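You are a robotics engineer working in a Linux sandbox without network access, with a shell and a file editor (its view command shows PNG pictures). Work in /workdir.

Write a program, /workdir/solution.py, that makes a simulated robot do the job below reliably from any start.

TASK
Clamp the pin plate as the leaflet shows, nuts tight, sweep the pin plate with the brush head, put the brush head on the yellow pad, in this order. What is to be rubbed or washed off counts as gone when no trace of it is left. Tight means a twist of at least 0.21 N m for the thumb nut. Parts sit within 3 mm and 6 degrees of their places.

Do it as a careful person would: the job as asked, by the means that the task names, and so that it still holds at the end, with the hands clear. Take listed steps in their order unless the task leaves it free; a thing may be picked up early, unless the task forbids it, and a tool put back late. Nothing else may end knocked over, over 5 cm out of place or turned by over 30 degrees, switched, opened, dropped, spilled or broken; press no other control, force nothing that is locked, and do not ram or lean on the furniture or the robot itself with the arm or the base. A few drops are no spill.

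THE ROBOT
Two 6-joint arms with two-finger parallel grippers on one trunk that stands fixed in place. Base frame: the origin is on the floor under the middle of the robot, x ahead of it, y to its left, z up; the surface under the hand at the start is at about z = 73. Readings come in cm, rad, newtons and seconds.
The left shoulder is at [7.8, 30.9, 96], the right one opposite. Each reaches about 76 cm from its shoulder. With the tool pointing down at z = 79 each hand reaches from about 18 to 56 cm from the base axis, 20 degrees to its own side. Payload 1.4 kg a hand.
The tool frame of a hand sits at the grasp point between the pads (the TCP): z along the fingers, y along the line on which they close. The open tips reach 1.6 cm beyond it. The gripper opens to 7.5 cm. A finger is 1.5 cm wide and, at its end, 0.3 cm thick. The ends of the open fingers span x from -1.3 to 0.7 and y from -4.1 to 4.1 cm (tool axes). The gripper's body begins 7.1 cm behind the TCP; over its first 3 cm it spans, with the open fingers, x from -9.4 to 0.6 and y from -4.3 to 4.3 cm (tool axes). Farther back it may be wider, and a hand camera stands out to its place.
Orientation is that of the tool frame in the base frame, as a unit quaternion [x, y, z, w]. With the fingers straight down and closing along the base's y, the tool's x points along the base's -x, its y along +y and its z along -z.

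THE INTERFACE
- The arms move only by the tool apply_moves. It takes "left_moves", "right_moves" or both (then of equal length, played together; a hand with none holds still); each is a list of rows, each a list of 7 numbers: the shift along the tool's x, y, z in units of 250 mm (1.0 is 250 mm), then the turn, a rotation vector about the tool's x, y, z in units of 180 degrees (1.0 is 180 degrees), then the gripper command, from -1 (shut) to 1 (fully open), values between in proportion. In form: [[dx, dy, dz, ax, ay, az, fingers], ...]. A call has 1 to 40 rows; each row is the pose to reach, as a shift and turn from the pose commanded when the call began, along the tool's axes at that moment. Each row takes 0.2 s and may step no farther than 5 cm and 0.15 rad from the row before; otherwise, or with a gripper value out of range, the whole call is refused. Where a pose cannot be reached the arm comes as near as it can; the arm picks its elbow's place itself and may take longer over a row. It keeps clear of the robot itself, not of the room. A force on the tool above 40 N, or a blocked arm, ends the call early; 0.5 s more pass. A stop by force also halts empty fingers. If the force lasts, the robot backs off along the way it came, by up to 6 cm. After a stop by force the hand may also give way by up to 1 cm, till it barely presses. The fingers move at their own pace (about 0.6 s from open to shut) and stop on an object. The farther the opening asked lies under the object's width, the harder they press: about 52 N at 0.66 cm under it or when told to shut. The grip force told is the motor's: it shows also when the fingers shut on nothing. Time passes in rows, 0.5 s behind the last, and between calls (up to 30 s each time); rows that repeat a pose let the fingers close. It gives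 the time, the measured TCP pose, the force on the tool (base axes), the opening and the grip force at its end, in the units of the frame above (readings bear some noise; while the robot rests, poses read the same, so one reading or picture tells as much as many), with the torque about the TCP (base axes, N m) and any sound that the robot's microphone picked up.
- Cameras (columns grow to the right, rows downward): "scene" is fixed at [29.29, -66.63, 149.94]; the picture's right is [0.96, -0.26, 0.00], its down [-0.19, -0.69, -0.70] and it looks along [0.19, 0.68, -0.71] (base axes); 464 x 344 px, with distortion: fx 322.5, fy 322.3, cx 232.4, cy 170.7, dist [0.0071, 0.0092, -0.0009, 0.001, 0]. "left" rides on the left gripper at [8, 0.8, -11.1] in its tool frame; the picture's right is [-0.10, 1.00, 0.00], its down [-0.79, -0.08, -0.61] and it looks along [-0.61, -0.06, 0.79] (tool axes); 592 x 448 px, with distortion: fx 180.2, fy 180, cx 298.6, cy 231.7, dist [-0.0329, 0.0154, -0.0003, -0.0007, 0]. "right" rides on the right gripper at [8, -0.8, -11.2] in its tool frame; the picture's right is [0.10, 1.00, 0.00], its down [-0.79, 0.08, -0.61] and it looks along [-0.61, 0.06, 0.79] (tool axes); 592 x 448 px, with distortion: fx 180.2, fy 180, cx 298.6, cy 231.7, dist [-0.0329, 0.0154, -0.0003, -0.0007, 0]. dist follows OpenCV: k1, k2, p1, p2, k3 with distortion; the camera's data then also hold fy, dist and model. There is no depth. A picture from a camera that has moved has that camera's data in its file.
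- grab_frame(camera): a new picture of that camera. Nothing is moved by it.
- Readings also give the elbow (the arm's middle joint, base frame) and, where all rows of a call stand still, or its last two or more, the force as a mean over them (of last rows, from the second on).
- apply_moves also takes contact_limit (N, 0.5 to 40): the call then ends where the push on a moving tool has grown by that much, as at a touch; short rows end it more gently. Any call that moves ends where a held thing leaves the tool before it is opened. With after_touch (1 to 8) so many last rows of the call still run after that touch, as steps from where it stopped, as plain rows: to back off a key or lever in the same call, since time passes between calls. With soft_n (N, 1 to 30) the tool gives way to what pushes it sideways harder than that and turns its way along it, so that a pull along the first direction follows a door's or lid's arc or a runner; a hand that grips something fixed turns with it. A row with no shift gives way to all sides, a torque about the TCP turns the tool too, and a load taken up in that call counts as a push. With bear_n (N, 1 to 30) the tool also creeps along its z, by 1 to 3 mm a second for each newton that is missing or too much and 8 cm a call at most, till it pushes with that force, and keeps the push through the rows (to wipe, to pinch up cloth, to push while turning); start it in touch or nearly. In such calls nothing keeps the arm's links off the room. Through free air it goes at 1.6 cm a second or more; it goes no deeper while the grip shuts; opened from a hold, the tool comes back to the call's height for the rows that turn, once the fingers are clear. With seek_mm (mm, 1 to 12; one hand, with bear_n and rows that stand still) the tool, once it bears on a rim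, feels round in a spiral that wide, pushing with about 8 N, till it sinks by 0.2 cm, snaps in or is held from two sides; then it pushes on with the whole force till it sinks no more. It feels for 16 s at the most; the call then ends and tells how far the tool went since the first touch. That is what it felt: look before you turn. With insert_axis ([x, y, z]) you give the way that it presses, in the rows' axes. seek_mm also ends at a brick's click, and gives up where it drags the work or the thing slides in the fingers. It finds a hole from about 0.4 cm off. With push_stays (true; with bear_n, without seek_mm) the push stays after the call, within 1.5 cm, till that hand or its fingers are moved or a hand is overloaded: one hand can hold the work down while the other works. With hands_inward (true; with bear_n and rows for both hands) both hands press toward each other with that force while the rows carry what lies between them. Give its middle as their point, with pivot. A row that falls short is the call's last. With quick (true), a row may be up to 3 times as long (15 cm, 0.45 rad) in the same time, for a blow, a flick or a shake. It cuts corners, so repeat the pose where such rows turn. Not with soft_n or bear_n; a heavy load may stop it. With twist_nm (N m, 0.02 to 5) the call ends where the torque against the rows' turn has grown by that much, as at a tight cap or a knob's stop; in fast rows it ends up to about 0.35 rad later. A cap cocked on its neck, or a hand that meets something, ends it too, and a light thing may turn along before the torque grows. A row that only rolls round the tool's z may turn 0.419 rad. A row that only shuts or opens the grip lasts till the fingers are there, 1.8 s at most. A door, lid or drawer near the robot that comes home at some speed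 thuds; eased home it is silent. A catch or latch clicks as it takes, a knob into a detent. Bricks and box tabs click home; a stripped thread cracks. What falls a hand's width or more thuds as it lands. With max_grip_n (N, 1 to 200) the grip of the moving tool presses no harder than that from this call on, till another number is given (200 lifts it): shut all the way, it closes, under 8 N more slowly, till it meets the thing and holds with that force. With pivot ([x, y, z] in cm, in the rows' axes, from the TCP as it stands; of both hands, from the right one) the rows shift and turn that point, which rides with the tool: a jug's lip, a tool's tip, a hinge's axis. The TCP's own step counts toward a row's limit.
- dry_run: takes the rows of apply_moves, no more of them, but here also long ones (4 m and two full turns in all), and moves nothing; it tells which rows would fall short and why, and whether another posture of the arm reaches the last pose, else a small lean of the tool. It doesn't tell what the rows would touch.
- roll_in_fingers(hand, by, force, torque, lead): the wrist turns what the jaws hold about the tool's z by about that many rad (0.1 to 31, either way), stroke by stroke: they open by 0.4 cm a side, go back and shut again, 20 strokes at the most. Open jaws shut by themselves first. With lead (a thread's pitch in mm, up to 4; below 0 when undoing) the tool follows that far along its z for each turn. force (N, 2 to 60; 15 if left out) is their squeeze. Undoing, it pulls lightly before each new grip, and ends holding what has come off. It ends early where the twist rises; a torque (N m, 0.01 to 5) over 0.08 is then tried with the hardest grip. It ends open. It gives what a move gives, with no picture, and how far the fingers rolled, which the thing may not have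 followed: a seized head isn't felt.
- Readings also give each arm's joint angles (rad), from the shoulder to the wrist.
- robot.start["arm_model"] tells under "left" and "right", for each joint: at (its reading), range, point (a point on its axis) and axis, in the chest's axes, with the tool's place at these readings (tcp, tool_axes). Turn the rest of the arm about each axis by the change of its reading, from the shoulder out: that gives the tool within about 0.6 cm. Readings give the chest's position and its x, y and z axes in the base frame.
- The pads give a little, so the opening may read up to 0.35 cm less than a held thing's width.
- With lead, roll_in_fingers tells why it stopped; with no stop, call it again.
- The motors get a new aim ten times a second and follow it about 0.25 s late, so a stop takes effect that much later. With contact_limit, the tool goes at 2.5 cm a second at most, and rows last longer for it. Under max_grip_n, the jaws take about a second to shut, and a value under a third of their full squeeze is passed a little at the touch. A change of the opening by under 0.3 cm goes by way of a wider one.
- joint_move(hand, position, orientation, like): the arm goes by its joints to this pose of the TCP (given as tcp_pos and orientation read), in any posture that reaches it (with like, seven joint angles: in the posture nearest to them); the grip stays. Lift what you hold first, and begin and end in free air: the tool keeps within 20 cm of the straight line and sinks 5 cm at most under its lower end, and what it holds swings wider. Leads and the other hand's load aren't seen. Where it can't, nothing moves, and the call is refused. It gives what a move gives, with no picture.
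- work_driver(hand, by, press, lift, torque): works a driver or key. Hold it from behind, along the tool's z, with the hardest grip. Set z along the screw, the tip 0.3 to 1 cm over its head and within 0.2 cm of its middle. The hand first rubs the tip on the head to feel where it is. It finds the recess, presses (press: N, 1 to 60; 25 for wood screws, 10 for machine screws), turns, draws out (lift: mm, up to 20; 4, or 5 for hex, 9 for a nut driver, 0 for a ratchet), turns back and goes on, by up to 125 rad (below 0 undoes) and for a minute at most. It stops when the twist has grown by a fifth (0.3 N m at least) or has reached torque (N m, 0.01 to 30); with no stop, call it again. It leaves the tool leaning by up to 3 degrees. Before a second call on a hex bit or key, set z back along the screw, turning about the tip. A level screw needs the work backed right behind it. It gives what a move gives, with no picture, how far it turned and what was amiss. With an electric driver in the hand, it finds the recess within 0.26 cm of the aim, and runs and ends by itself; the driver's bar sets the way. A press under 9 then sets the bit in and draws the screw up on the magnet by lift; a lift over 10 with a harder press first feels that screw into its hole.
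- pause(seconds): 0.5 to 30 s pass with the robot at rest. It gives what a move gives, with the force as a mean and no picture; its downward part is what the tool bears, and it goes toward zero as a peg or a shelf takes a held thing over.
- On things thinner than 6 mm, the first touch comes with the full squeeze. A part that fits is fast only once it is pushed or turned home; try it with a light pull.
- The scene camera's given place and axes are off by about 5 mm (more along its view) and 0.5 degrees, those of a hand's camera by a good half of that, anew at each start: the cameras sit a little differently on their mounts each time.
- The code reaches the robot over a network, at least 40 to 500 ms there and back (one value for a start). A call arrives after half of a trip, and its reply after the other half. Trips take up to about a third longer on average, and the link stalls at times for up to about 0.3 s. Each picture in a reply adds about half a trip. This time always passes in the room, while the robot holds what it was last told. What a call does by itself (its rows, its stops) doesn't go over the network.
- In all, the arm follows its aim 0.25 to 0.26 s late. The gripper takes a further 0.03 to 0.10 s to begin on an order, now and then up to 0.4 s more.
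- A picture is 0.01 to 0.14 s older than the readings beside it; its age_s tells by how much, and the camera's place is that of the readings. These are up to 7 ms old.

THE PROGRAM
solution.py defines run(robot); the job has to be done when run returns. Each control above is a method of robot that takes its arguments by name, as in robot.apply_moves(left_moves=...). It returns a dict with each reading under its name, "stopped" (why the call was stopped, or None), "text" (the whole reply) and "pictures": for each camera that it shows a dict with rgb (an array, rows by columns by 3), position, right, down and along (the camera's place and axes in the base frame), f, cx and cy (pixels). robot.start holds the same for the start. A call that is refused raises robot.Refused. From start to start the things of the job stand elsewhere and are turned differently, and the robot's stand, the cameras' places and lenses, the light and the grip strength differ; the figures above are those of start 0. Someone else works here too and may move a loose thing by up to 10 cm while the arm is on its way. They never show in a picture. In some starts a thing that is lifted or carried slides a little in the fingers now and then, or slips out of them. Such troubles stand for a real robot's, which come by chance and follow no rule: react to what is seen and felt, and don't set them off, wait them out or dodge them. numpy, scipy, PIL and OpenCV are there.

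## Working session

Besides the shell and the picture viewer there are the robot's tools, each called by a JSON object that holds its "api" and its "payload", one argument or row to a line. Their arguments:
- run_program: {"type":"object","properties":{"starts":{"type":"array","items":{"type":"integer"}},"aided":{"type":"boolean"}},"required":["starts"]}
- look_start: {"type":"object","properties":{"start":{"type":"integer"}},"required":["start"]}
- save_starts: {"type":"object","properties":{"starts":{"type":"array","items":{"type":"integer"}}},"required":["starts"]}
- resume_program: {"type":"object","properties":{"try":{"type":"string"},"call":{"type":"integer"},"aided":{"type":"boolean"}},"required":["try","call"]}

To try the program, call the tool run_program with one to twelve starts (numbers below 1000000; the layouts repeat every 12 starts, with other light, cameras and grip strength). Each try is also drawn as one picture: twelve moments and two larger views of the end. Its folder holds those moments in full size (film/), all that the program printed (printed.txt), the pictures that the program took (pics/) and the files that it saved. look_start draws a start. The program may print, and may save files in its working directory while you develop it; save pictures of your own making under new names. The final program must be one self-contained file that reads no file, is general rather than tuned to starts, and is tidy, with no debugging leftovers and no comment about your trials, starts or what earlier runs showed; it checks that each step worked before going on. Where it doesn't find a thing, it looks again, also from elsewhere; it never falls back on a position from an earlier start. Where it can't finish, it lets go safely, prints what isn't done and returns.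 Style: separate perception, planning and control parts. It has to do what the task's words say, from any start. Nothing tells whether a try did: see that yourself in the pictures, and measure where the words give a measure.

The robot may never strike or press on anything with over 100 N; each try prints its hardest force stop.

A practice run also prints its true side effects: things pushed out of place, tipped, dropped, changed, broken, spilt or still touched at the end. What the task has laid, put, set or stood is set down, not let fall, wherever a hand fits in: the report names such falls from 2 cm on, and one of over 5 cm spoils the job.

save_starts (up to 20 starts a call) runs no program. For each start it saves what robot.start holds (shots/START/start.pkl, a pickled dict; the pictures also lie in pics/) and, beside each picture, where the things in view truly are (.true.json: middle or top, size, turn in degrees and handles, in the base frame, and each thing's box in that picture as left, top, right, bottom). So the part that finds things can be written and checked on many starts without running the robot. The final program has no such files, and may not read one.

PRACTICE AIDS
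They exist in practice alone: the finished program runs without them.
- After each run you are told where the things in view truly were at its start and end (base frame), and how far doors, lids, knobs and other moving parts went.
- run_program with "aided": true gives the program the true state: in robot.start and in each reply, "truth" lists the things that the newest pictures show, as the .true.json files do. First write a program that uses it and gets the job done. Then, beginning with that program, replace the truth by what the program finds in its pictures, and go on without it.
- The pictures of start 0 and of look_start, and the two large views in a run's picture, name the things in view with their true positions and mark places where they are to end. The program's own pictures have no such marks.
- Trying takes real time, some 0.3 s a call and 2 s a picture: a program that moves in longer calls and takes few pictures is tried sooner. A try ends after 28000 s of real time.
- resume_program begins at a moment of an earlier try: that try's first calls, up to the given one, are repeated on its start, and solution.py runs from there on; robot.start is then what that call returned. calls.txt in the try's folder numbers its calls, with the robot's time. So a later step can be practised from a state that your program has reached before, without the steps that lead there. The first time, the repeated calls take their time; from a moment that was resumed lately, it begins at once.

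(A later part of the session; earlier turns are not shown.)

```bash
cd /workdir/dev; cat src/00_head.py src/10_geometry.py src/20_bench.py src/25_hand.py src/27_parts.py src/28_relief.py
```

```text
"""Clamps the pin plate as the leaflet shows, sweeps it, and puts the brush head on the pad."""

import copy
import functools
import itertools
import time
from dataclasses import dataclass, field

import cv2
import numpy as np
from scipy.spatial import ConvexHull
from scipy.spatial.transform import Rotation

# --------------------------------------------------------------------------------------
# Geometry. Lengths are in cm, angles in rad, poses are 4 x 4 matrices (or stacks of them).
# --------------------------------------------------------------------------------------

UP = np.array([0.0, 0.0, 1.0])


def first(entry):
    return entry[0]


def unit(vector):
    vector = np.asarray(vector, float)
    return vector / (np.linalg.norm(vector, axis=-1, keepdims=True) + 1e-12)


def length(vector):
    return np.linalg.norm(vector, axis=-1)


def shift(x=0.0, y=0.0, z=0.0):
    x, y, z = np.broadcast_arrays(x, y, z)
    pose = np.tile(np.eye(4), x.shape + (1, 1))
    pose[..., :3, 3] = np.stack([x, y, z], -1)
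    return pose


def turn(axis, angle):
    """A turn about the axis "x", "y" or "z"."""
    angle = np.asarray(angle, float)
    i, j = {"x": (1, 2), "y": (2, 0), "z": (0, 1)}[axis]
    pose = np.tile(np.eye(4), angle.shape + (1, 1))
    pose[..., i, i] = pose[..., j, j] = np.cos(angle)
    pose[..., j, i] = np.sin(angle)
    pose[..., i, j] = -np.sin(angle)
    return pose


def make_pose(position, rotation):
    pose = np.eye(4)
    pose[:3, :3], pose[:3, 3] = rotation, position
    return pose


def rotation_of(vector):
    return cv2.Rodrigues(np.array(vector, float))[0]


def vector_of(rotation):
    return Rotation.from_matrix(rotation[..., :3, :3]).as_rotvec()


def vector_between(start, end):
    """The rotation vector that turns one direction into another."""
    axis = np.cross(unit(start), unit(end))
    return unit(axis) * np.arctan2(length(axis), unit(start) @ unit(end))


def inverse(pose):
    return np.linalg.inv(pose)


def place(pose, points):
    """Points of the pose's own frame, in the outer frame."""
    return np.asarray(points, float) @ np.swapaxes(pose[..., :3, :3], -1, -2) + (
        pose[..., None, :3, 3] if np.ndim(points) > 1 else pose[..., :3, 3])


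def nudged(pose, step):
    """The pose shifted by step[:3] and turned about its own origin by step[3:], in outer axes."""
    return make_pose(pose[:3, 3] + step[:3], rotation_of(step[3:]) @ pose[:3, :3])


def step_between(start, end):
    return np.r_[end[:3, 3] - start[:3, 3], vector_of(end[:3, :3] @ start[:3, :3].T)]


def close_to(pose, other, distance, angle):
    step = step_between(pose, other)
    return length(step[:3]) < distance and length(step[3:]) < angle


def straight_path(start, end, stride, swing):
    """Poses after start up to end, at most stride (cm) and swing (rad) apart."""
    step = step_between(start, end)
    count = int(np.ceil(max(length(step[:3]) / stride, length(step[3:]) / swing, 1e-9)))
    return [nudged(start, step * (k + 1) / count) for k in range(count)]


def tool_turn(heading, lean):
    """The tool with level jaws, its fingers leaning from straight down toward the heading."""
    return turn("z", heading) @ turn("y", np.pi - np.asarray(lean, float))


def wrapped(angle):
    return (angle + np.pi) % (2 * np.pi) - np.pi


def ring(radius, z, count=24):
    angle = np.arange(count) * 2 * np.pi / count
    return np.c_[radius * np.cos(angle), radius * np.sin(angle), np.full(count, float(z))]


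def corners(*ranges):
    """Every combination of one value from each range."""
    return np.array(list(itertools.product(*ranges)), float)


# --------------------------------------------------------------------------------------
# What the workplace looks like. The bench frame has its origin on the table under the
# middle of the fixture base, x away from the robot and y along the base.
# --------------------------------------------------------------------------------------

COLOURS = {
    "mat": (62, 98, 108), "wood": (160, 128, 88), "steel": (140, 143, 142), "shade": (70, 78, 78),
    "white": (200, 202, 190), "pad": (200, 170, 30), "sheet": (48, 100, 68), "hole": (50, 50, 50),
    "ring": (190, 160, 70), "floor": (100, 98, 105), "tray": (70, 70, 72),
}
TABLE_HEIGHT = 73.0
MAT_TOP, BASE_TOP, RACK_TOP = 0.8, 3.8, 2.1
BUTTON_HOLES = [(1.5, 5.8), (-1.5, -5.8)]
PIN_HOLES = [(-1.5, 5.8), (1.5, -5.8)]
STOP_HOLES = [(3.9, 2.8), (3.9, -2.8)]
HEEL_HOLES = [(0.0, 13.4), (0.0, -13.4)]
STUDS = [(0.0, 10.2), (0.0, -10.2)]
STUD_RADIUS, STUD_TOP = 0.4, 10.2
LEAFLET_WIDTH, TRAY_TOP = 42.0, 3.0
WASHER_STANDS, STAND_RADIUS, STAND_TOP = [(-9.9, -21.0), (-9.9, -26.5)], 0.65, 1.6


@dataclass
class Patch:
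    """A level rectangle (half: its two half sizes) or disc (half: its radius) of one colour."""
    colour: str
    around: str
    centre: tuple
    half: object
    top: float
    block: bool = False

    def covers(self, xy):
        offset = np.asarray(xy)[..., :2] - self.centre
        return length(offset) < self.half if np.isscalar(self.half) else (np.abs(offset) < self.half).all(-1)

    def rim(self):
        """Points on the rim and its outward normals there."""
        if np.isscalar(self.half):
            outward = ring(1.0, 0.0, 12)
            return (*self.centre, self.top) + self.half * outward, outward
        points, normals = [], []
        for axis, sign in itertools.product((0, 1), (-1, 1)):
            count = int(np.clip(2 * self.half[1 - axis] / 0.9, 0, 60))
            side = np.zeros((count, 3))
            side[:, axis] = sign * self.half[axis]
            side[:, 1 - axis] = np.linspace(-1, 1, count + 2)[1:-1] * self.half[1 - axis]
            points.append(side + (*self.centre, self.top))
            normals.append(np.tile(sign * np.eye(3)[axis], (count, 1)))
        return np.vstack(points), np.vstack(normals)


TABLE = Patch("wood", "floor", (17.6, 0.0), (40.0, 70.0), 0.0)
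SHEET = Patch("sheet", "wood", (9.45, -12.5), (10.0, 19.95), 0.0)
MAT = Patch("mat", "wood", (-2.53, 0.0), (15.97, 42.02), MAT_TOP - 0.1)
PAD = Patch("pad", "mat", (9.0, 34.5), (3.85, 5.1), MAT_TOP)
BASE = Patch("steel", "mat", (0.0, 0.0), (8.0, 15.2), BASE_TOP, True)
RACKS = [Patch("white", "mat", (-2.5, 29.0), (4.3, 7.3), RACK_TOP, True),
         Patch("white", "mat", (1.7, -23.5), (1.6, 4.1), RACK_TOP, True)]
RACK_HOLES = [(-2.5 + x, 29.0 + y) for x in (-3, 3) for y in (-6, 0, 6)]
POST_RACK_HOLES = [(1.7, -21.0), (1.7, -26.0)]
PATCHES = [
    TABLE, SHEET, MAT, PAD, Patch("white", "mat", (-17.3, 0.0), (0.75, 5.55), MAT_TOP), BASE, *RACKS,
    *[Patch("hole", "steel", (x, 0.0), (0.2, 14.5), BASE_TOP) for x in (-6, -3, 3, 6)],
    *[Patch("ring", "steel", xy, 0.93, BASE_TOP) for xy in PIN_HOLES],
    *[Patch("hole", "steel", xy, 0.34, BASE_TOP) for xy in BUTTON_HOLES + STOP_HOLES],
    *[Patch("hole", "steel", xy, 0.45, BASE_TOP) for xy in HEEL_HOLES],
    *[Patch("hole", "white", xy, 0.38, RACK_TOP) for xy in RACK_HOLES],
    *[Patch("hole", "white", xy, 0.46, RACK_TOP) for xy in POST_RACK_HOLES],
]
BLOCKS = [patch for patch in PATCHES if patch.block]


def patch_at(xy):
    """Index of the uppermost patch at each place."""
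    index = np.zeros(np.shape(xy)[:-1], int)
    for k, patch in enumerate(PATCHES):
        index[patch.covers(xy)] = k
    return index


def bench_edges():
    """Edge points, outward normals, the colours inside and outside, and which edges top a wall."""
    rows = []
    for k, patch in enumerate(PATCHES):
        points, normals = patch.rim()
        keep = (patch_at(points - 0.1 * normals) == k) & ((patch is not TABLE) | (normals[:, 0] < 0))
        beyond = patch_at(points + 0.1 * normals)
        for point, normal, other in zip(points[keep], normals[keep], beyond[keep]):
            around = PATCHES[other].colour if PATCHES[other] is SHEET else patch.around
            rows.append((point, normal, COLOURS[patch.colour], COLOURS[around], patch.block))
    return [np.array(column) for column in zip(*rows)]


BENCH_EDGES = bench_edges()

# The hand, as convex pieces in the tool frame. A finger is given by its cross sections,
# each as z, the range in x, and the range in y counted from its pad.
FULL_OPENING = 7.5
FINGERTIP = 1.6
CAMERA_MOUNT = {
    "left": make_pose((8.0, 0.8, -11.11), rotation_of(np.radians((-28.45, -31.40, 91.77)))),
    "right": make_pose((8.0, -0.8, -11.11), rotation_of(np.radians((-30.53, -27.76, 81.10)))),
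}
FINGER_OUTLINE = [(1.57, (-0.59, 0.59), (0, 0.29)), (-0.41, (-2.17, 0.35), (0, 0.76)),
                  (-5.13, (-6.97, 0.75), (0.43, 2.24))]
FINGER_SOLID = [(FINGERTIP, (-0.65, 0.7), (0, 0.32)), (-0.4, (-2.2, 0.7), (0, 0.75)),
                (-7.1, (-9.2, 0.8), (0, 2.8))]
HAND_BODY = [corners((-9.4, 0.8), (-5.0, 5.0), (-10.1, -7.1)),
             corners((-7.5, -1.3), (-3.1, 3.1), (-21.0, -10.1)),
             corners((-1.3, 9.0), (-1.6, 1.6), (-14.0, -11.6)),
             place(shift(8.0, 0.0, -11.1) @ turn("y", -0.66), corners((-2.2, 2.2), (-3.1, 3.1), (-2.8, 0.2))),
             corners((-9.8, -5.5), (-5.0, 5.0), (-7.1, -5.1))]
HAND_CORNERS = np.array([(8.0, 0.0, -11.1), (-4.4, 0.0, -16.6), *corners((-9.4, 0), (-4, 4), [-8])])


def finger_pieces(opening, sections=FINGER_SOLID):
    levels = [corners(xs, np.add(ys, opening / 2), [z]) for z, xs, ys in sections]
    return [np.vstack(pair) * (1, sign, 1) for sign in (-1, 1) for pair in zip(levels, levels[1:])]


def hand_pieces(opening):
    return finger_pieces(opening) + HAND_BODY


def cone(low, high, lower, upper=None):
    return np.vstack([ring(lower, low), ring(upper or lower, high)])


def turned(*segments):
    """Convex pieces of a round part from (low, high, radius[, upper radius]), centred on its length."""
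    return [cone(*segment) - UP * segments[-1][1] / 2 for segment in segments]


def slab(long, wide, thick):
    return [corners((-long / 2, long / 2), (-wide / 2, wide / 2), (-thick / 2, thick / 2))]


@dataclass(eq=False)
class Kind:
    """A sort of part. Its frame lies in its middle, with z up as it is fitted and x along a slab.

    tints gives each piece its colour, handle numbers the piece by which it is held, and
    reversible is true where it may be fitted upside down.
    """
    name: str
    count: int
    tints: list
    pieces: list
    handle: int = 0
    round: bool = True
    reversible: bool = False
    mass: float = 0.03

    def __post_init__(self):
        self.tints = self.tints * (len(self.pieces) // len(self.tints))
        self.vertices = np.vstack(self.pieces)
        self.half = self.vertices.max(0)
        self.width = np.ptp(self.pieces[self.handle][:, 1])
        self.radius = length(self.vertices).max()
        self.rim = np.vstack([(piece[:, None] + piece)[np.triu_indices(8)] / 2 if len(piece) == 8 else piece[::2]
                              for piece in self.pieces] + [self.half * UP, -self.half * UP])
        self.planes = [ConvexHull(piece).equations for piece in self.pieces]
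        cloud = (np.outer(np.arange(6000), 1.220744085 ** -np.arange(1, 4)) % 1 * 2 - 1) * self.half
        self.filling = {tint: cloud[self.contains(cloud, tint)][:100] for tint in self.tints}

    def contains(self, points, tint=None):
        """Which points lie inside the part, or inside its pieces of one tint."""
        return np.any([(points @ planes[:, :3].T + planes[:, 3]).max(1) < 0
                       for planes, own in zip(self.planes, self.tints) if tint in (None, own)], 0)

    def solid(self, pose):
        return [place(pose, piece) for piece in self.pieces]


STEM = 1.25
PEG = ((0, 0.25, 0.2, 0.37), (0.25, STEM, 0.37))
BUTTON = Kind("rest button", 2, ["black"], turned(*PEG, (STEM, 2.4, 0.68)), 2)
PIN = Kind("locating pin", 2, ["brass"], turned(*PEG, (STEM, 2.4, 0.68), (2.4, 3.07, 0.38), (3.07, 3.6, 0.38, 0.15)), 2)
STOP = Kind("stop pin", 2, ["red"], turned(*PEG, (STEM, 3.52, 0.92), (3.52, 3.9, 0.92, 0.73)), 2)
POST = Kind("heel post", 2, ["black"], turned((0, 0.27, 0.31, 0.48), (0.27, STEM, 0.48), (STEM, 4.2, 1.07),
                                              (4.2, 4.7, 0.39), (4.7, 5.0, 0.39, 0.21)), 2)
SLEEVE = Kind("buffer sleeve", 2, ["green"], turned((0, 2.6, 0.88)), reversible=True)
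PLATE = Kind("pin plate", 1, ["slate"], slab(16.0, 5.6, 1.8), round=False, mass=0.4)
STRAP = Kind("strap clamp", 2, ["blue"], slab(7.8, 2.3, 1.2), round=False, reversible=True)
WASHER = Kind("thick washer", 2, ["bright"], turned((0, 0.5, 1.12)), reversible=True)
NUT = Kind("thumb nut", 2, ["brass"], turned((0, 0.9, 0.92), (0.9, 1.6, 1.43)), 1)
BRUSH = Kind("brush head", 1, ["grey", "grey", "collar", "orange", "orange"],
             [corners((-3.1, 3.1), (-1.42, 1.42), (-4.5, 0.0)), cone(0.7, 4.5, 1.35), cone(0.0, 0.7, 1.45),
              corners((-3.5, -3.1), (-1.8, 1.8), (-3.78, 0.25)), corners((3.1, 3.5), (-1.8, 1.8), (-3.78, 0.25))],
             1, round=False, mass=0.1)
KINDS = [BRUSH, PLATE, STRAP, STOP, SLEEVE, POST, NUT, PIN, BUTTON, WASHER]
SOCKETS = {POST: POST_RACK_HOLES + HEEL_HOLES, **dict.fromkeys((BUTTON, PIN, STOP), RACK_HOLES + BUTTON_HOLES + PIN_HOLES + STOP_HOLES)}
PLATE_TOP = BASE_TOP + 2.95
STRAP_STUD_HOLE, STRAP_HEEL_HOLE = (-0.6, 0.0), (2.6, 0.0)


@dataclass(eq=False)
class Part:
    """One part. It is confirmed once it has been doubted and then found again at the same place."""
    kind: Kind
    pose: np.ndarray
    fitted: bool = False
    confirmed: bool = False

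    @property
    def solid(self):
        return self.kind.solid(self.pose)


class Relief:
    """The height of the topmost surface at each place of the bench."""

    CELL = 0.125
    LOW, HIGH = np.array([-32.0, -70.0]), np.array([48.0, 70.0])
    PLACES = np.stack(np.meshgrid(np.arange(LOW[0], HIGH[0], CELL), np.arange(LOW[1], HIGH[1], CELL), indexing="ij"), -1)

    def __init__(self, heights):
        self.heights, self.wider = heights.astype(np.float32), {}

    @classmethod
    def cells(cls, points):
        index = np.rint((points[..., :2] - cls.LOW) / cls.CELL).astype(int)
        return tuple(np.clip(index[..., k], 0, cls.PLACES.shape[k] - 1) for k in (0, 1))

    def at(self, points):
        return self.heights[self.cells(np.asarray(points))]

    def covered_with(self, pieces):
        relief = Relief(self.heights)
        for piece in pieces:
            window = tuple(slice(cells.min(), cells.max() + 1) for cells in self.cells(piece))
            planes = ConvexHull(piece).equations
            rise = np.where(np.abs(planes[:, 2]) < 1e-6, 1e-6, planes[:, 2])
            limits = -(self.PLACES[window] @ planes[:, :2].T + planes[:, 3]) / rise
            top, bottom = limits[..., rise > 0].min(-1), limits[..., rise < 0].max(-1)
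            relief.heights[window] = np.maximum(relief.heights[window], np.where(top > bottom, top, -np.inf))
        return relief

    def widened(self, margin):
        """The relief with all that stands up grown by a margin, or shrunk where that is negative."""
        if margin not in self.wider:
            width = 2 * int(round(abs(margin) / self.CELL)) + 1
            disc = cv2.getStructuringElement(cv2.MORPH_ELLIPSE, (width, width))
            self.wider[margin] = Relief((cv2.dilate if margin > 0 else cv2.erode)(self.heights, disc))
        return self.wider[margin]

    def gap(self, poses, points):
        """How high above the relief the points of a body stay, at each of its poses."""
        if poses.ndim == 3 and len(poses) > 1 and len(poses) * len(points) > 100000:
            return np.concatenate([self.gap(half, points) for half in np.array_split(poses, 2)])
        placed = place(poses, points)
        return (placed[..., 2] - self.at(placed)).min(-1)


PATCH_MAP = patch_at(Relief.PLACES)
FLOOR = Relief(np.array([MAT_TOP if patch is MAT else patch.top for patch in PATCHES])[PATCH_MAP]).covered_with(
    [cone(0, STAND_TOP, STAND_RADIUS) + (*xy, 0) for xy in WASHER_STANDS])
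NOTHING = Relief(np.full(PATCH_MAP.shape, -20.0))
STUD_SOLIDS = [cone(BASE_TOP, STUD_TOP, STUD_RADIUS) + (*xy, 0) for xy in STUDS]
```

```bash
cd /workdir/dev; cat src/30_kinematics.py src/40_view.py src/42_outline.py
```

```text
# --------------------------------------------------------------------------------------
# The arm's geometry: both arms in one convention, in the robot's base frame.
# --------------------------------------------------------------------------------------

SIDES = ("left", "right")
ARM_FOOT = {"left": (6.0, 30.0, 96.0), "right": (6.0, -30.0, 96.0)}
ARM_LINKS = [("z", (0, 0, 0)), ("y", (2.0, 0, 0)), ("y", (0, 0, 26.4)), ("y", (-6.0, 0, 24.5)),
             ("x", (0, 0, 7.4)), ("z", (0, 0, 0))]
WRIST_TO_TCP = np.array([4.4, 0.0, 16.63])
JOINT_LOW = np.array([-1.6, -1.53, 0.42, -1.53, -1.53, -2.05])
JOINT_HIGH = np.array([1.6, 2.05, 3.05, 1.53, 1.53, 2.05])
TRUNK_FRONT = 20.5


def joint_frames(side, joints):
    """The frames of the six joints, followed by that of the tool."""
    frames = [shift(*ARM_FOOT[side])]
    for k, (axis, offset) in enumerate(ARM_LINKS):
        frames.append(frames[-1] @ shift(*offset) @ turn(axis, joints[..., k]))
    return frames[1:] + [frames[-1] @ shift(*WRIST_TO_TCP)]


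def joints_for(side, tool):
    """Joint angles for tool poses. The arm is stretched toward a pose that lies too far."""
    wrist = tool[..., :3, 3] - tool[..., :3, :3] @ WRIST_TO_TCP - ARM_FOOT[side]
    heading = np.arctan2(wrist[..., 1], wrist[..., 0])
    local = turn("z", -heading) @ tool
    pitch = np.arctan2(local[..., 0, 2], local[..., 2, 2]) % (2 * np.pi)
    yaw = -np.arcsin(np.clip(local[..., 1, 2], -1, 1))
    roll = np.arctan2(local[..., 1, 0], local[..., 1, 1])
    (out, _, _), (_, _, upper), (back, _, ahead), (_, _, short) = (link[1] for link in ARM_LINKS[1:5])
    fore = np.hypot(back, ahead)
    u = length(wrist[..., :2]) - out - short * np.sin(pitch)
    v = wrist[..., 2] - short * np.cos(pitch)
    cosine = (u * u + v * v - upper ** 2 - fore ** 2) / (2 * upper * fore)
    bend = np.arccos(np.clip(cosine, -1, 1))
    shoulder = np.arctan2(u, v) - np.arctan2(fore * np.sin(bend), upper + fore * np.cos(bend))
    elbow = bend + np.arctan2(-back, ahead)
    return np.stack([heading, shoulder, elbow, pitch - shoulder - elbow, yaw, roll], -1)


def slack_of(joints):
    """By how much (rad) joint angles stay inside their ranges."""
    return np.minimum(joints - JOINT_LOW, JOINT_HIGH - joints).min(-1)


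def joint_axes(frames):
    """Directions of the joints' axes and points on them."""
    axes = [frame[..., :3, "xyz".index(link[0])] for frame, link in zip(frames, ARM_LINKS)]
    return np.stack(axes, -2), np.stack([frame[..., :3, 3] for frame in frames[:6]], -2)


def gravity_torques(frames, load):
    """Torques (N m) that the arm's weight and a load (kg) at the TCP put on the joints."""
    axes, points = joint_axes(frames)
    _, shoulder, elbow, wrist, hand, _ = np.moveaxis(points, -2, 0)
    masses = [(1.3, (shoulder + elbow) / 2, 2), (1.2, (elbow + wrist) / 2, 3), (0.4, hand, 4),
              (0.9, place(frames[6], (-4.4, 0, -10)), 6), (load, frames[6][..., :3, 3], 6)]
    sideways = np.cross(axes, UP)
    return sum(0.0981 * mass * ((centre[..., None, :] - points) * sideways).sum(-1) * (np.arange(6) < carriers)
               for mass, centre, carriers in masses)


# --------------------------------------------------------------------------------------
# Perception: pictures, edges, and where the camera is on the bench.
# --------------------------------------------------------------------------------------

EDGE_NOISE = 0.5


class View:
    """One picture, with its lens and the camera's pose."""

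    def __init__(self, picture, pose=None):
        self.image = cv2.GaussianBlur(np.asarray(picture["rgb"], np.float32), (0, 0), 0.5)
        self.size = np.array(self.image.shape[1::-1])
        self.focal = np.array([picture["f"], picture.get("fy", picture["f"])])
        self.centre = np.array([picture["cx"], picture["cy"]])
        self.lens = picture.get("dist", (0.0,) * 5)
        axes = np.array([picture["right"], picture["down"], picture["along"]], float).T
        self.pose = make_pose(picture["position"], axes) if pose is None else pose
        self.covered = np.zeros(self.image.shape[:2], np.uint8)
        self.backdrop = []

    @property
    def eye(self):
        return self.pose[:3, 3]

    def colours(self):
        return Colours(self)

    def project(self, points):
        """Pixels of points; those behind the camera land far outside the picture."""
        local = (points - self.eye) @ self.pose[:3, :3]
        flat = local[..., :2] / np.maximum(local[..., 2:], 0.05)
        flat /= np.maximum(length(flat)[..., None] / 6, 1)
        x, y = flat[..., 0], flat[..., 1]
        k1, k2, p1, p2, _ = self.lens
        r2 = np.minimum(x * x + y * y, 6.0)
        gain = 1 + k1 * r2 + k2 * r2 * r2
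        bent = [x * gain + 2 * p1 * x * y + p2 * (r2 + 2 * x * x),
                y * gain + 2 * p2 * x * y + p1 * (r2 + 2 * y * y)]
        return np.stack(bent, -1) * self.focal + self.centre

    def sample(self, image, pixels, mode=cv2.INTER_LINEAR):
        flat = np.asarray(pixels, np.float32).reshape(-1, 2)
        padded = np.zeros(((len(flat) // 1024 + 1) * 1024, 2), np.float32)
        padded[:len(flat)] = flat
        values = cv2.remap(image, padded.reshape(-1, 1024, 2), None, mode, borderMode=cv2.BORDER_REPLICATE)
        return values.reshape(len(padded), -1)[:len(flat)].reshape(np.shape(pixels)[:-1] + image.shape[2:])

    def mask(self, pieces, margin):
        """The pixels that convex pieces cover, widened by a margin."""
        mask = np.zeros(self.image.shape[:2], np.uint8)
        for piece in pieces:
            if ((piece - self.eye) @ self.pose[:3, 2]).max() > 0.5:
                hull = cv2.convexHull(self.project(piece).astype(np.float32))
                cv2.fillConvexPoly(mask, np.round(hull * 8).astype(np.int32), 1, shift=3)
        return cv2.dilate(mask, np.ones((2 * margin + 1,) * 2, np.uint8))

    def shows(self, points, covered):
        """Which points lie in the picture, outside a mask, and not behind the base or a rack."""
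        pixels = self.project(points)
        seen = ((pixels > 2) & (pixels < self.size - 3)).all(-1)
        seen &= self.sample(covered, pixels, cv2.INTER_NEAREST) == 0
        toward = self.eye - points + 1e-9
        for block in BLOCKS:
            low = (np.r_[np.subtract(block.centre, block.half) + 0.05, 0] - points) / toward
            high = (np.r_[np.add(block.centre, block.half) - 0.05, block.top - 0.05] - points) / toward
            enter, leave = np.minimum(low, high).max(-1), np.maximum(low, high).min(-1)
            seen &= (enter > leave) | (leave < 0) | (enter > 1)
        return seen

    def gradients(self, points, normals):
        """How far each point's pixel moves along its normal for each cm that the point moves."""
        moved = self.project(points[:, None] + 0.001 * np.eye(3)) - self.project(points)[:, None]
        return (moved * normals[:, None]).sum(-1) / 0.001


def picture_shift(before, after):
    """How far (pixels) most of what two pictures show has moved between them."""
    before, after = (cv2.GaussianBlur(cv2.cvtColor(np.asarray(picture["rgb"], np.uint8), cv2.COLOR_RGB2GRAY), (0, 0), 1)
                     for picture in (before, after))
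    spots = cv2.goodFeaturesToTrack(before, 80, 0.02, 12)
    return 0.0 if spots is None else np.median(length(cv2.calcOpticalFlowPyrLK(before, after, spots, None)[0] - spots))


@dataclass
class Edges:
    """Model points, each matched with an edge in a view."""
    view: View
    points: np.ndarray
    normals: np.ndarray
    pixels: np.ndarray
    sought: int

    def misses(self, points):
        return ((self.pixels - self.view.project(points)) * self.normals).sum(1)

    def equations(self, points, origin, width):
        """Robust normal equations for a step (shift, turn about origin) of the points."""
        misses = self.misses(points)
        slopes = self.view.gradients(points, self.normals)
        slopes = np.c_[slopes, np.cross(points - origin, slopes)]
        weights = 1 / (1 + (misses / width) ** 2) ** 2 / max(EDGE_NOISE, width / 2) ** 2
        return slopes.T @ (slopes * weights[:, None]), slopes.T @ (weights * misses)


def find_edges(view, image, points, normals, mix, reach, least):
    """Looks along each normal for the steepest fall of image * mix, which is 1 across a full edge."""
    pixels = view.project(points)
    steps = np.arange(-reach - 1, reach + 1.1, 0.5)
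    across = normals[:, ::-1] * (1, -1)
    grid = (pixels[:, None, None] + steps[:, None, None] * normals[:, None, None]
            + np.array([-0.8, 0.0, 0.8])[:, None] * across[:, None, None])
    values = view.sample(image, grid, cv2.INTER_CUBIC).reshape(grid.shape[:3] + (mix.shape[1],))
    profile = (values.mean(2) * mix[:, None]).sum(2)
    fall, steps = profile[:, :-2] - profile[:, 2:], steps[1:-1]
    best = np.argmax(fall[:, 1:-1] * np.exp(-0.5 * (steps[1:-1] / reach) ** 2), 1) + 1
    before, peak, after = (fall[np.arange(len(fall)), best + k] for k in (-1, 0, 1))
    offset = steps[best] + 0.25 * np.clip((before - after) / np.minimum(before - 2 * peak + after, -1e-6), -1, 1)
    found = (peak > least) & (peak >= before) & (peak >= after)
    return Edges(view, points[found], normals[found], (pixels + offset[:, None] * normals)[found], len(points))


def colour_mix(inside, outside):
    """Channel weights that tell two colours apart, relying more on hue than on brightness."""
    level = (inside + outside) / 2 + 10.0
    contrast = (inside - outside) / level
    mix = contrast - 0.7 * contrast.mean(-1, keepdims=True)
    return mix / level / ((mix * contrast).sum(-1, keepdims=True) + 1e-3)


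def image_normals(view, points, tangents):
    along = unit(view.project(points + 0.01 * tangents) - view.project(points))
    return along[:, ::-1] * (-1, 1)


def match_bench(view, covered, reach):
    points, outward, inside, outside, walled = BENCH_EDGES
    wall_seen = walled & (((view.eye - points) * outward).sum(1) > 0)
    outside = np.where(wall_seen[:, None], COLOURS["shade"], outside)
    use = view.shows(points, covered)
    if reach > 4:
        use &= inside.sum(1) != sum(COLOURS["hole"])
    normals = image_normals(view, points[use], np.cross(UP, outward[use]))
    return find_edges(view, view.image, points[use], normals, colour_mix(inside[use], outside[use]), reach, 0.08)


def track_bench(view, covered, expected, spread, reaches):
    """Moves the view's pose till the bench's edges fit. Returns the share that fit and their information."""
    prior = np.linalg.inv(spread)
    for reach in reaches:
        edges = match_bench(view, covered, reach)
        for width in 0.6 * reach / np.array([1.0, 1.5, 2.0]):
            information, pull = edges.equations(edges.points, view.eye, max(width, 0.5))
            step = np.linalg.solve(information + prior, prior @ step_between(view.pose, expected) - pull)
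            view.pose = nudged(view.pose, step)
    fitting = (np.abs(edges.misses(edges.points)) < 1).sum()
    return fitting / max(edges.sought, 50), information


def locate_bench(views):
    """The bench frame in the robot's frame, from the blue and yellow hues of views placed in the latter."""
    def hue(colour):
        return np.clip(np.log((colour[..., 2] + 8.0) / (colour[..., 0] + 8.0)), -0.9, 0.7).astype(np.float32)

    def grid(xs, ys):
        return np.stack(np.meshgrid(np.arange(*xs, 0.5), np.arange(*ys, 0.5), indexing="ij"), -1)

    cells = grid((10, 90), (-80, 80))
    cells = np.dstack([cells, np.full(cells.shape[:2], TABLE_HEIGHT + MAT_TOP)])
    hues = np.array([hue(np.array(COLOURS[patch.colour])) for patch in PATCHES])
    best = (-np.inf, None)
    overheads = []
    for view in views:
        pixels = view.project(cells)
        seen = ((pixels > 0) & (pixels < view.size - 1)).all(-1) & (view.sample(view.covered, pixels) == 0)
        seen_hue = hue(view.sample(view.image, pixels))
        overheads.append((seen_hue - np.mean(seen_hue[seen])) * seen)
    overhead = np.sum(overheads, 0).astype(np.float32)
    for yaw in np.radians(np.arange(-30, 31, 2)):
        model = hues[patch_at(grid((-22, 22), (-48, 48)) @ turn("z", yaw)[:2, :2])]
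        _, score, _, (column, row) = cv2.minMaxLoc(cv2.matchTemplate(overhead, model, cv2.TM_CCOEFF_NORMED))
        if score > best[0]:
            best = (score, shift(*(cells[row, column, :2] + (22, 48)), TABLE_HEIGHT) @ turn("z", yaw))
    return best[1]


class ArmModel:
    """A Kalman filter for where an arm truly is on the bench, given what its motors read.

    It holds the base's place, the joints' zero errors, their sag under load, what is left over
    near the last posture seen, and the camera's place on its mount. shunned lists the tool poses
    at which something has gone wrong, each with the distance over which that counts.
    """

    BASE, ZERO, SAG, NEAR, MOUNT = (slice(6 * k, 6 * k + 6) for k in range(5))
    NEAR_SPREAD = np.radians([0.06, 0.06, 0.08, 0.12, 0.15, 0.15])

    def __init__(self, side, bench):
        self.side, self.base, self.load = side, inverse(bench), 0.0
        self.anchor, self.calibrations, self.shunned = np.zeros(6), 0, []
        self.state = np.zeros(30)
        self.state[self.SAG] = np.radians([0, 0.04, 0.15, 0.6, 1.7, 0])
        self.spread = np.diag(np.r_[1.5, 1.5, 0.7, 0.015, 0.015, 0.03, [0.03] * 6,
                                    np.radians([0.01, 0.1, 0.2, 0.5, 0.8, 0.01]), self.NEAR_SPREAD,
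                                    [0.16] * 3, [0.005] * 3] ** 2)
        along = np.r_[CAMERA_MOUNT[side][:3, 2], 0, 0, 0]
        self.spread[self.MOUNT, self.MOUNT] += 0.35 ** 2 * np.outer(along, along)

    def nearness(self, joints):
        return np.exp(-0.5 * np.sum((joints - self.anchor) ** 2, -1, keepdims=True) / 0.45 ** 2)

    def torques(self, joints):
        return gravity_torques(joint_frames(self.side, joints), self.load)

    def joint_errors(self, joints):
        return (self.state[self.ZERO] + self.state[self.SAG] * self.torques(joints)
                + self.state[self.NEAR] * self.nearness(joints))

    def placed_base(self):
        foot = shift(*ARM_FOOT[self.side])
        return nudged(self.base @ foot, self.state[self.BASE]) @ inverse(foot)

    def shoulder(self):
        return place(self.placed_base(), ARM_FOOT[self.side])

    def trunk_gap(self, tools):
        """How far the hand stays ahead of the room that the trunk needs."""
        return place(inverse(self.base) @ tools, HAND_CORNERS)[..., 0].min(-1) - TRUNK_FRONT

    def mount(self):
        return nudged(CAMERA_MOUNT[self.side], self.state[self.MOUNT])

    def frames(self, joints):
        """The true joint and tool frames on the bench when the motors read these angles."""
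        base = self.placed_base()
        return [base @ frame for frame in joint_frames(self.side, joints + self.joint_errors(joints))]

    def tool(self, reading):
        return self.frames(joints_for(self.side, reading))[6]

    def joints_at(self, tool, rounds=3):
        """What the motors read when the tool truly has a pose on the bench."""
        true = joints_for(self.side, inverse(self.placed_base()) @ tool)
        joints = true - self.joint_errors(self.anchor)
        for _ in range(rounds):
            joints = true - self.joint_errors(joints)
        return joints

    def joints_near(self, tools):
        """Joint readings for a row of tool poses. Where one is out of reach, its height is kept before all else."""
        low, high, weights = JOINT_LOW + 0.025, JOINT_HIGH - 0.025, np.array([1, 1, 3, 15, 15, 15])
        joints = self.joints_at(tools, rounds=2)
        beyond, joints = slack_of(joints) < 0.025, np.clip(joints, low, high)
        for _ in range(10 if beyond.any() else 0):
            near, frames = joints[beyond], self.frames(joints[beyond])
            (axes, points), tcp = joint_axes(frames), frames[6][:, :3, 3]
            miss = np.c_[tools[beyond, :3, 3] - tcp, vector_of(tools[beyond] @ inverse(frames[6]))] * weights
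            slopes = np.concatenate([np.cross(axes, tcp[:, None] - points), axes], -1) * weights
            push = (slopes * miss[:, None]).sum(-1)
            free = np.where(push < 0, near > low, near < high)
            slopes = slopes * free[..., None]
            step = np.linalg.solve(slopes @ np.swapaxes(slopes, 1, 2) + 30 * np.eye(6), (push * free)[..., None])
            joints[beyond] = np.clip(near + step[..., 0], low, high)
        return joints

    def reading_for(self, tool):
        return joint_frames(self.side, self.joints_at(tool))[6]

    def expect(self, reading):
        """The camera's pose at a reading, its covariance, and its slopes by the state."""
        joints = joints_for(self.side, reading)
        kept = np.ones(30)
        kept[self.NEAR] = self.nearness(joints)
        self.anchor, self.state = joints, self.state * kept
        self.spread *= np.outer(kept, kept)
        self.spread[self.NEAR, self.NEAR] += np.diag((1.1 - kept[self.NEAR] ** 2) * self.NEAR_SPREAD ** 2)
        frames, torques = self.frames(joints), self.torques(joints)
        camera = frames[6] @ self.mount()
        axes, points = joint_axes(frames)
        by_joint = np.r_[np.cross(axes, camera[:3, 3] - points).T, axes.T]
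        by_base = np.eye(6)
        by_base[:3, 3:] = np.cross(np.eye(3), camera[:3, 3] - points[0]).T
        slopes = np.c_[by_base, by_joint, by_joint * torques, by_joint, np.kron(np.eye(2), frames[6][:3, :3])]
        return camera, slopes @ self.spread @ slopes.T, slopes

    def learn(self, slopes, step, information):
        """Takes in a fitted step of a quantity with these slopes, and the information behind the fit."""
        spread = slopes @ self.spread @ slopes.T
        gain = self.spread @ slopes.T
        self.state = self.state + gain @ np.linalg.solve(spread, step)
        self.spread = self.spread - gain @ information @ np.linalg.solve(np.eye(6) + spread @ information, gain.T)
        self.spread = (self.spread + self.spread.T) / 2

    def calibrate(self, view, opening):
        """Learns where the camera sits on its mount from the outline of the empty fingers."""
        expected = view.pose = self.mount()
        prior = np.linalg.inv(self.spread[self.MOUNT, self.MOUNT])
        light = np.log(view.image.sum(2) + 20)
        for reach in (12, 4, 3, 2, 1.5, 1.5):
            points, normals = silhouette(view, finger_pieces(opening, FINGER_OUTLINE), 2.0)
            points, normals = points[points[:, 2] > -4.5], normals[points[:, 2] > -4.5]
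            pixels = view.project(points)
            if reach > 4:
                shifts = np.array(list(itertools.product(range(-reach, reach + 1), repeat=2)))
                rise = (view.sample(light, pixels + shifts[:, None] + 1.5 * normals)
                        - view.sample(light, pixels + shifts[:, None] - 1.5 * normals))
                best = shifts[np.clip(rise, -0.5, 0.5).mean(1).argmax()]
                view.pose = view.pose @ shift(*(-best * length(view.eye) / view.focal))
                continue
            inside = np.median(view.sample(view.image, pixels - 4 * normals), 0).sum()
            outside = view.sample(view.image, pixels + (reach + 1) * normals).sum(1)
            clear = outside > 1.6 * inside
            mix = np.ones(3) / (inside - outside[clear, None])
            edges = find_edges(view, view.image, points[clear], normals[clear], mix, reach, 0.12)
            for _ in range(2):
                information, pull = edges.equations(edges.points, view.eye, 0.4 * reach)
                pull = prior @ step_between(view.pose, expected) - pull
                view.pose = nudged(view.pose, np.linalg.solve(information + prior, pull))
        if (np.abs(edges.misses(edges.points)) < 0.6).sum() > 0.5 * len(points):
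            self.learn(np.eye(30)[self.MOUNT], step_between(expected, view.pose), information)
            self.calibrations += 1

    def register(self, view, reading, clutter):
        """Gives the view its true pose and learns from it. Tells whether the bench was recognised."""
        expected, spread, slopes = self.expect(reading)
        view.pose = expected
        covered = view.covered | view.mask(clutter, 2)
        doubt = 2.5 * view.focal[0] * np.sqrt(np.trace(spread[:3, :3]) / 20 ** 2 + np.trace(spread[3:, 3:]))
        tries = [(np.zeros(6), min(doubt, 20))] + [(np.zeros(6), 20)]
        tries += [(np.r_[0, 0, 0, 0.06 * sign * axis], 14) for axis in np.eye(3) for sign in (-1, 1)]
        fits = []
        for start, reach in tries:
            view.pose = nudged(expected, start)
            reaches = [r for r in (20, 14, 9, 6) if r <= reach] + [4, 2.5, 1.5]
            share, information = track_bench(view, covered, expected, spread, reaches)
            step = step_between(expected, view.pose)
            surprise = np.sqrt(abs(step @ np.linalg.solve(np.eye(6) + information @ spread, information @ step)))
            fits.append((share - 0.015 * surprise, share, surprise, step, information))
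            if fits[-1][0] > 0.55:
                break
        _, share, surprise, step, information = max(fits, key=first)
        view.share, view.surprise = share, surprise  #D
        view.pose = expected
        if share < 0.35:
            return False
        if surprise > 10:
            note("   surprise", round(share, 2), step=step)  #D
            self.spread[self.NEAR, self.NEAR] += np.diag(2 * self.NEAR_SPREAD ** 2)
            return False
        view.pose = nudged(expected, step)
        self.learn(slopes, step, information)
        return True


def silhouette(view, pieces, spacing=1.5):
    """Points on the outline of a union of convex pieces, and its outward normals in the picture."""
    hulls, points, normals, owners = [], [], [], []
    for k, piece in enumerate(pieces):
        pixels = view.project(piece)
        order = cv2.convexHull(pixels.astype(np.float32), returnPoints=False)[:, 0]
        following = np.roll(order, -1)
        sides = pixels[following] - pixels[order]
        outward = unit(sides[:, ::-1] * (1, -1))
        hulls.append((outward, (outward * pixels[order]).sum(1)))
        ends = np.r_[0, np.cumsum(length(sides))]
        count = int(np.clip(ends[-1] / spacing, 8, 150))
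        walked = np.interp((np.arange(count) + 0.5) * ends[-1] / count, ends, np.arange(len(ends)))
        side = np.minimum(walked.astype(int), len(order) - 1)
        share = (walked - side)[:, None]
        points.append(piece[order[side]] * (1 - share) + piece[following[side]] * share)
        normals.append(outward[side])
        owners.append(np.full(count, k))
    points, normals, owners = np.vstack(points), np.vstack(normals), np.concatenate(owners)
    probes = view.project(points) + 1.0 * normals
    free = np.ones(len(points), bool)
    for k, (outward, limits) in enumerate(hulls):
        free &= (owners == k) | ((probes @ outward.T - limits).max(1) > 0)
    return points[free], normals[free]


def match_outline(view, points, normals, reach, depth=2.0):
    """Edges near an outline, between the colours that the picture has on its two sides."""
    pixels = view.project(points)
    inside = view.sample(view.image, pixels - depth * normals)
    outside = view.sample(view.image, pixels + (reach + 1) * normals)
    clear = length((inside - outside) / (inside + outside + 20)) > 0.08
    mix = colour_mix(inside[clear], outside[clear])
    return find_edges(view, view.image, points[clear], normals[clear], mix, reach, 0.15)


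def match_tint(view, kind, points, normals, reach):
    """Edges near an outline at which the evidence for a part's tints ends."""
    evidence = functools.reduce(np.maximum, [view.colours.evidence(tint) for tint in kind.filling])
    return find_edges(view, evidence, points, normals, np.full((len(points), 1), 0.5), reach, 0.12)


def fit_outline(kind, expected, spread, sights, reaches=(2, 1.5, 1), by_tint=False):
    """The pose at which a part's outline fits views, each given with the mask of what hides the part."""
    pose, prior = expected, np.linalg.inv(spread)
    for reach in reaches:
        matches = []
        for view, covered in sights:
            points, normals = silhouette(view, kind.solid(pose))
            seen = view.shows(points, covered)
            if by_tint:
                matches.append(match_tint(view, kind, points[seen], normals[seen], reach))
            else:
                matches.append(match_outline(view, points[seen], normals[seen], reach, 1.5))
        matched_at = inverse(pose)
        for _ in range(2):
            information, pull = prior, prior @ step_between(pose, expected)
            for edges in matches:
                equations = edges.equations(place(pose @ matched_at, edges.points), pose[:3, 3], 0.5 * reach)
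                information, pull = information + equations[0], pull + equations[1]
            pose = nudged(pose, np.linalg.solve(information, pull))
        if kind.round:
            pose = nudged(expected, np.r_[(pose - expected)[:3, 3], vector_between(expected[:3, 2], pose[:3, 2])])
    return pose


def outline_agreement(kind, pose, sights):
    """The share of a part's outline that runs along edges of the pictures."""
    total, weight = 0.0, 1.0
    for view, covered in sights:
        points, normals = silhouette(view, kind.solid(pose), 1.0)
        seen = view.shows(points, covered)
        edges = match_outline(view, points[seen], normals[seen], 1.5, 1.5)
        total, weight = total + np.exp(-2 * edges.misses(edges.points) ** 2).sum(), weight + seen.sum()
    return total / weight
```

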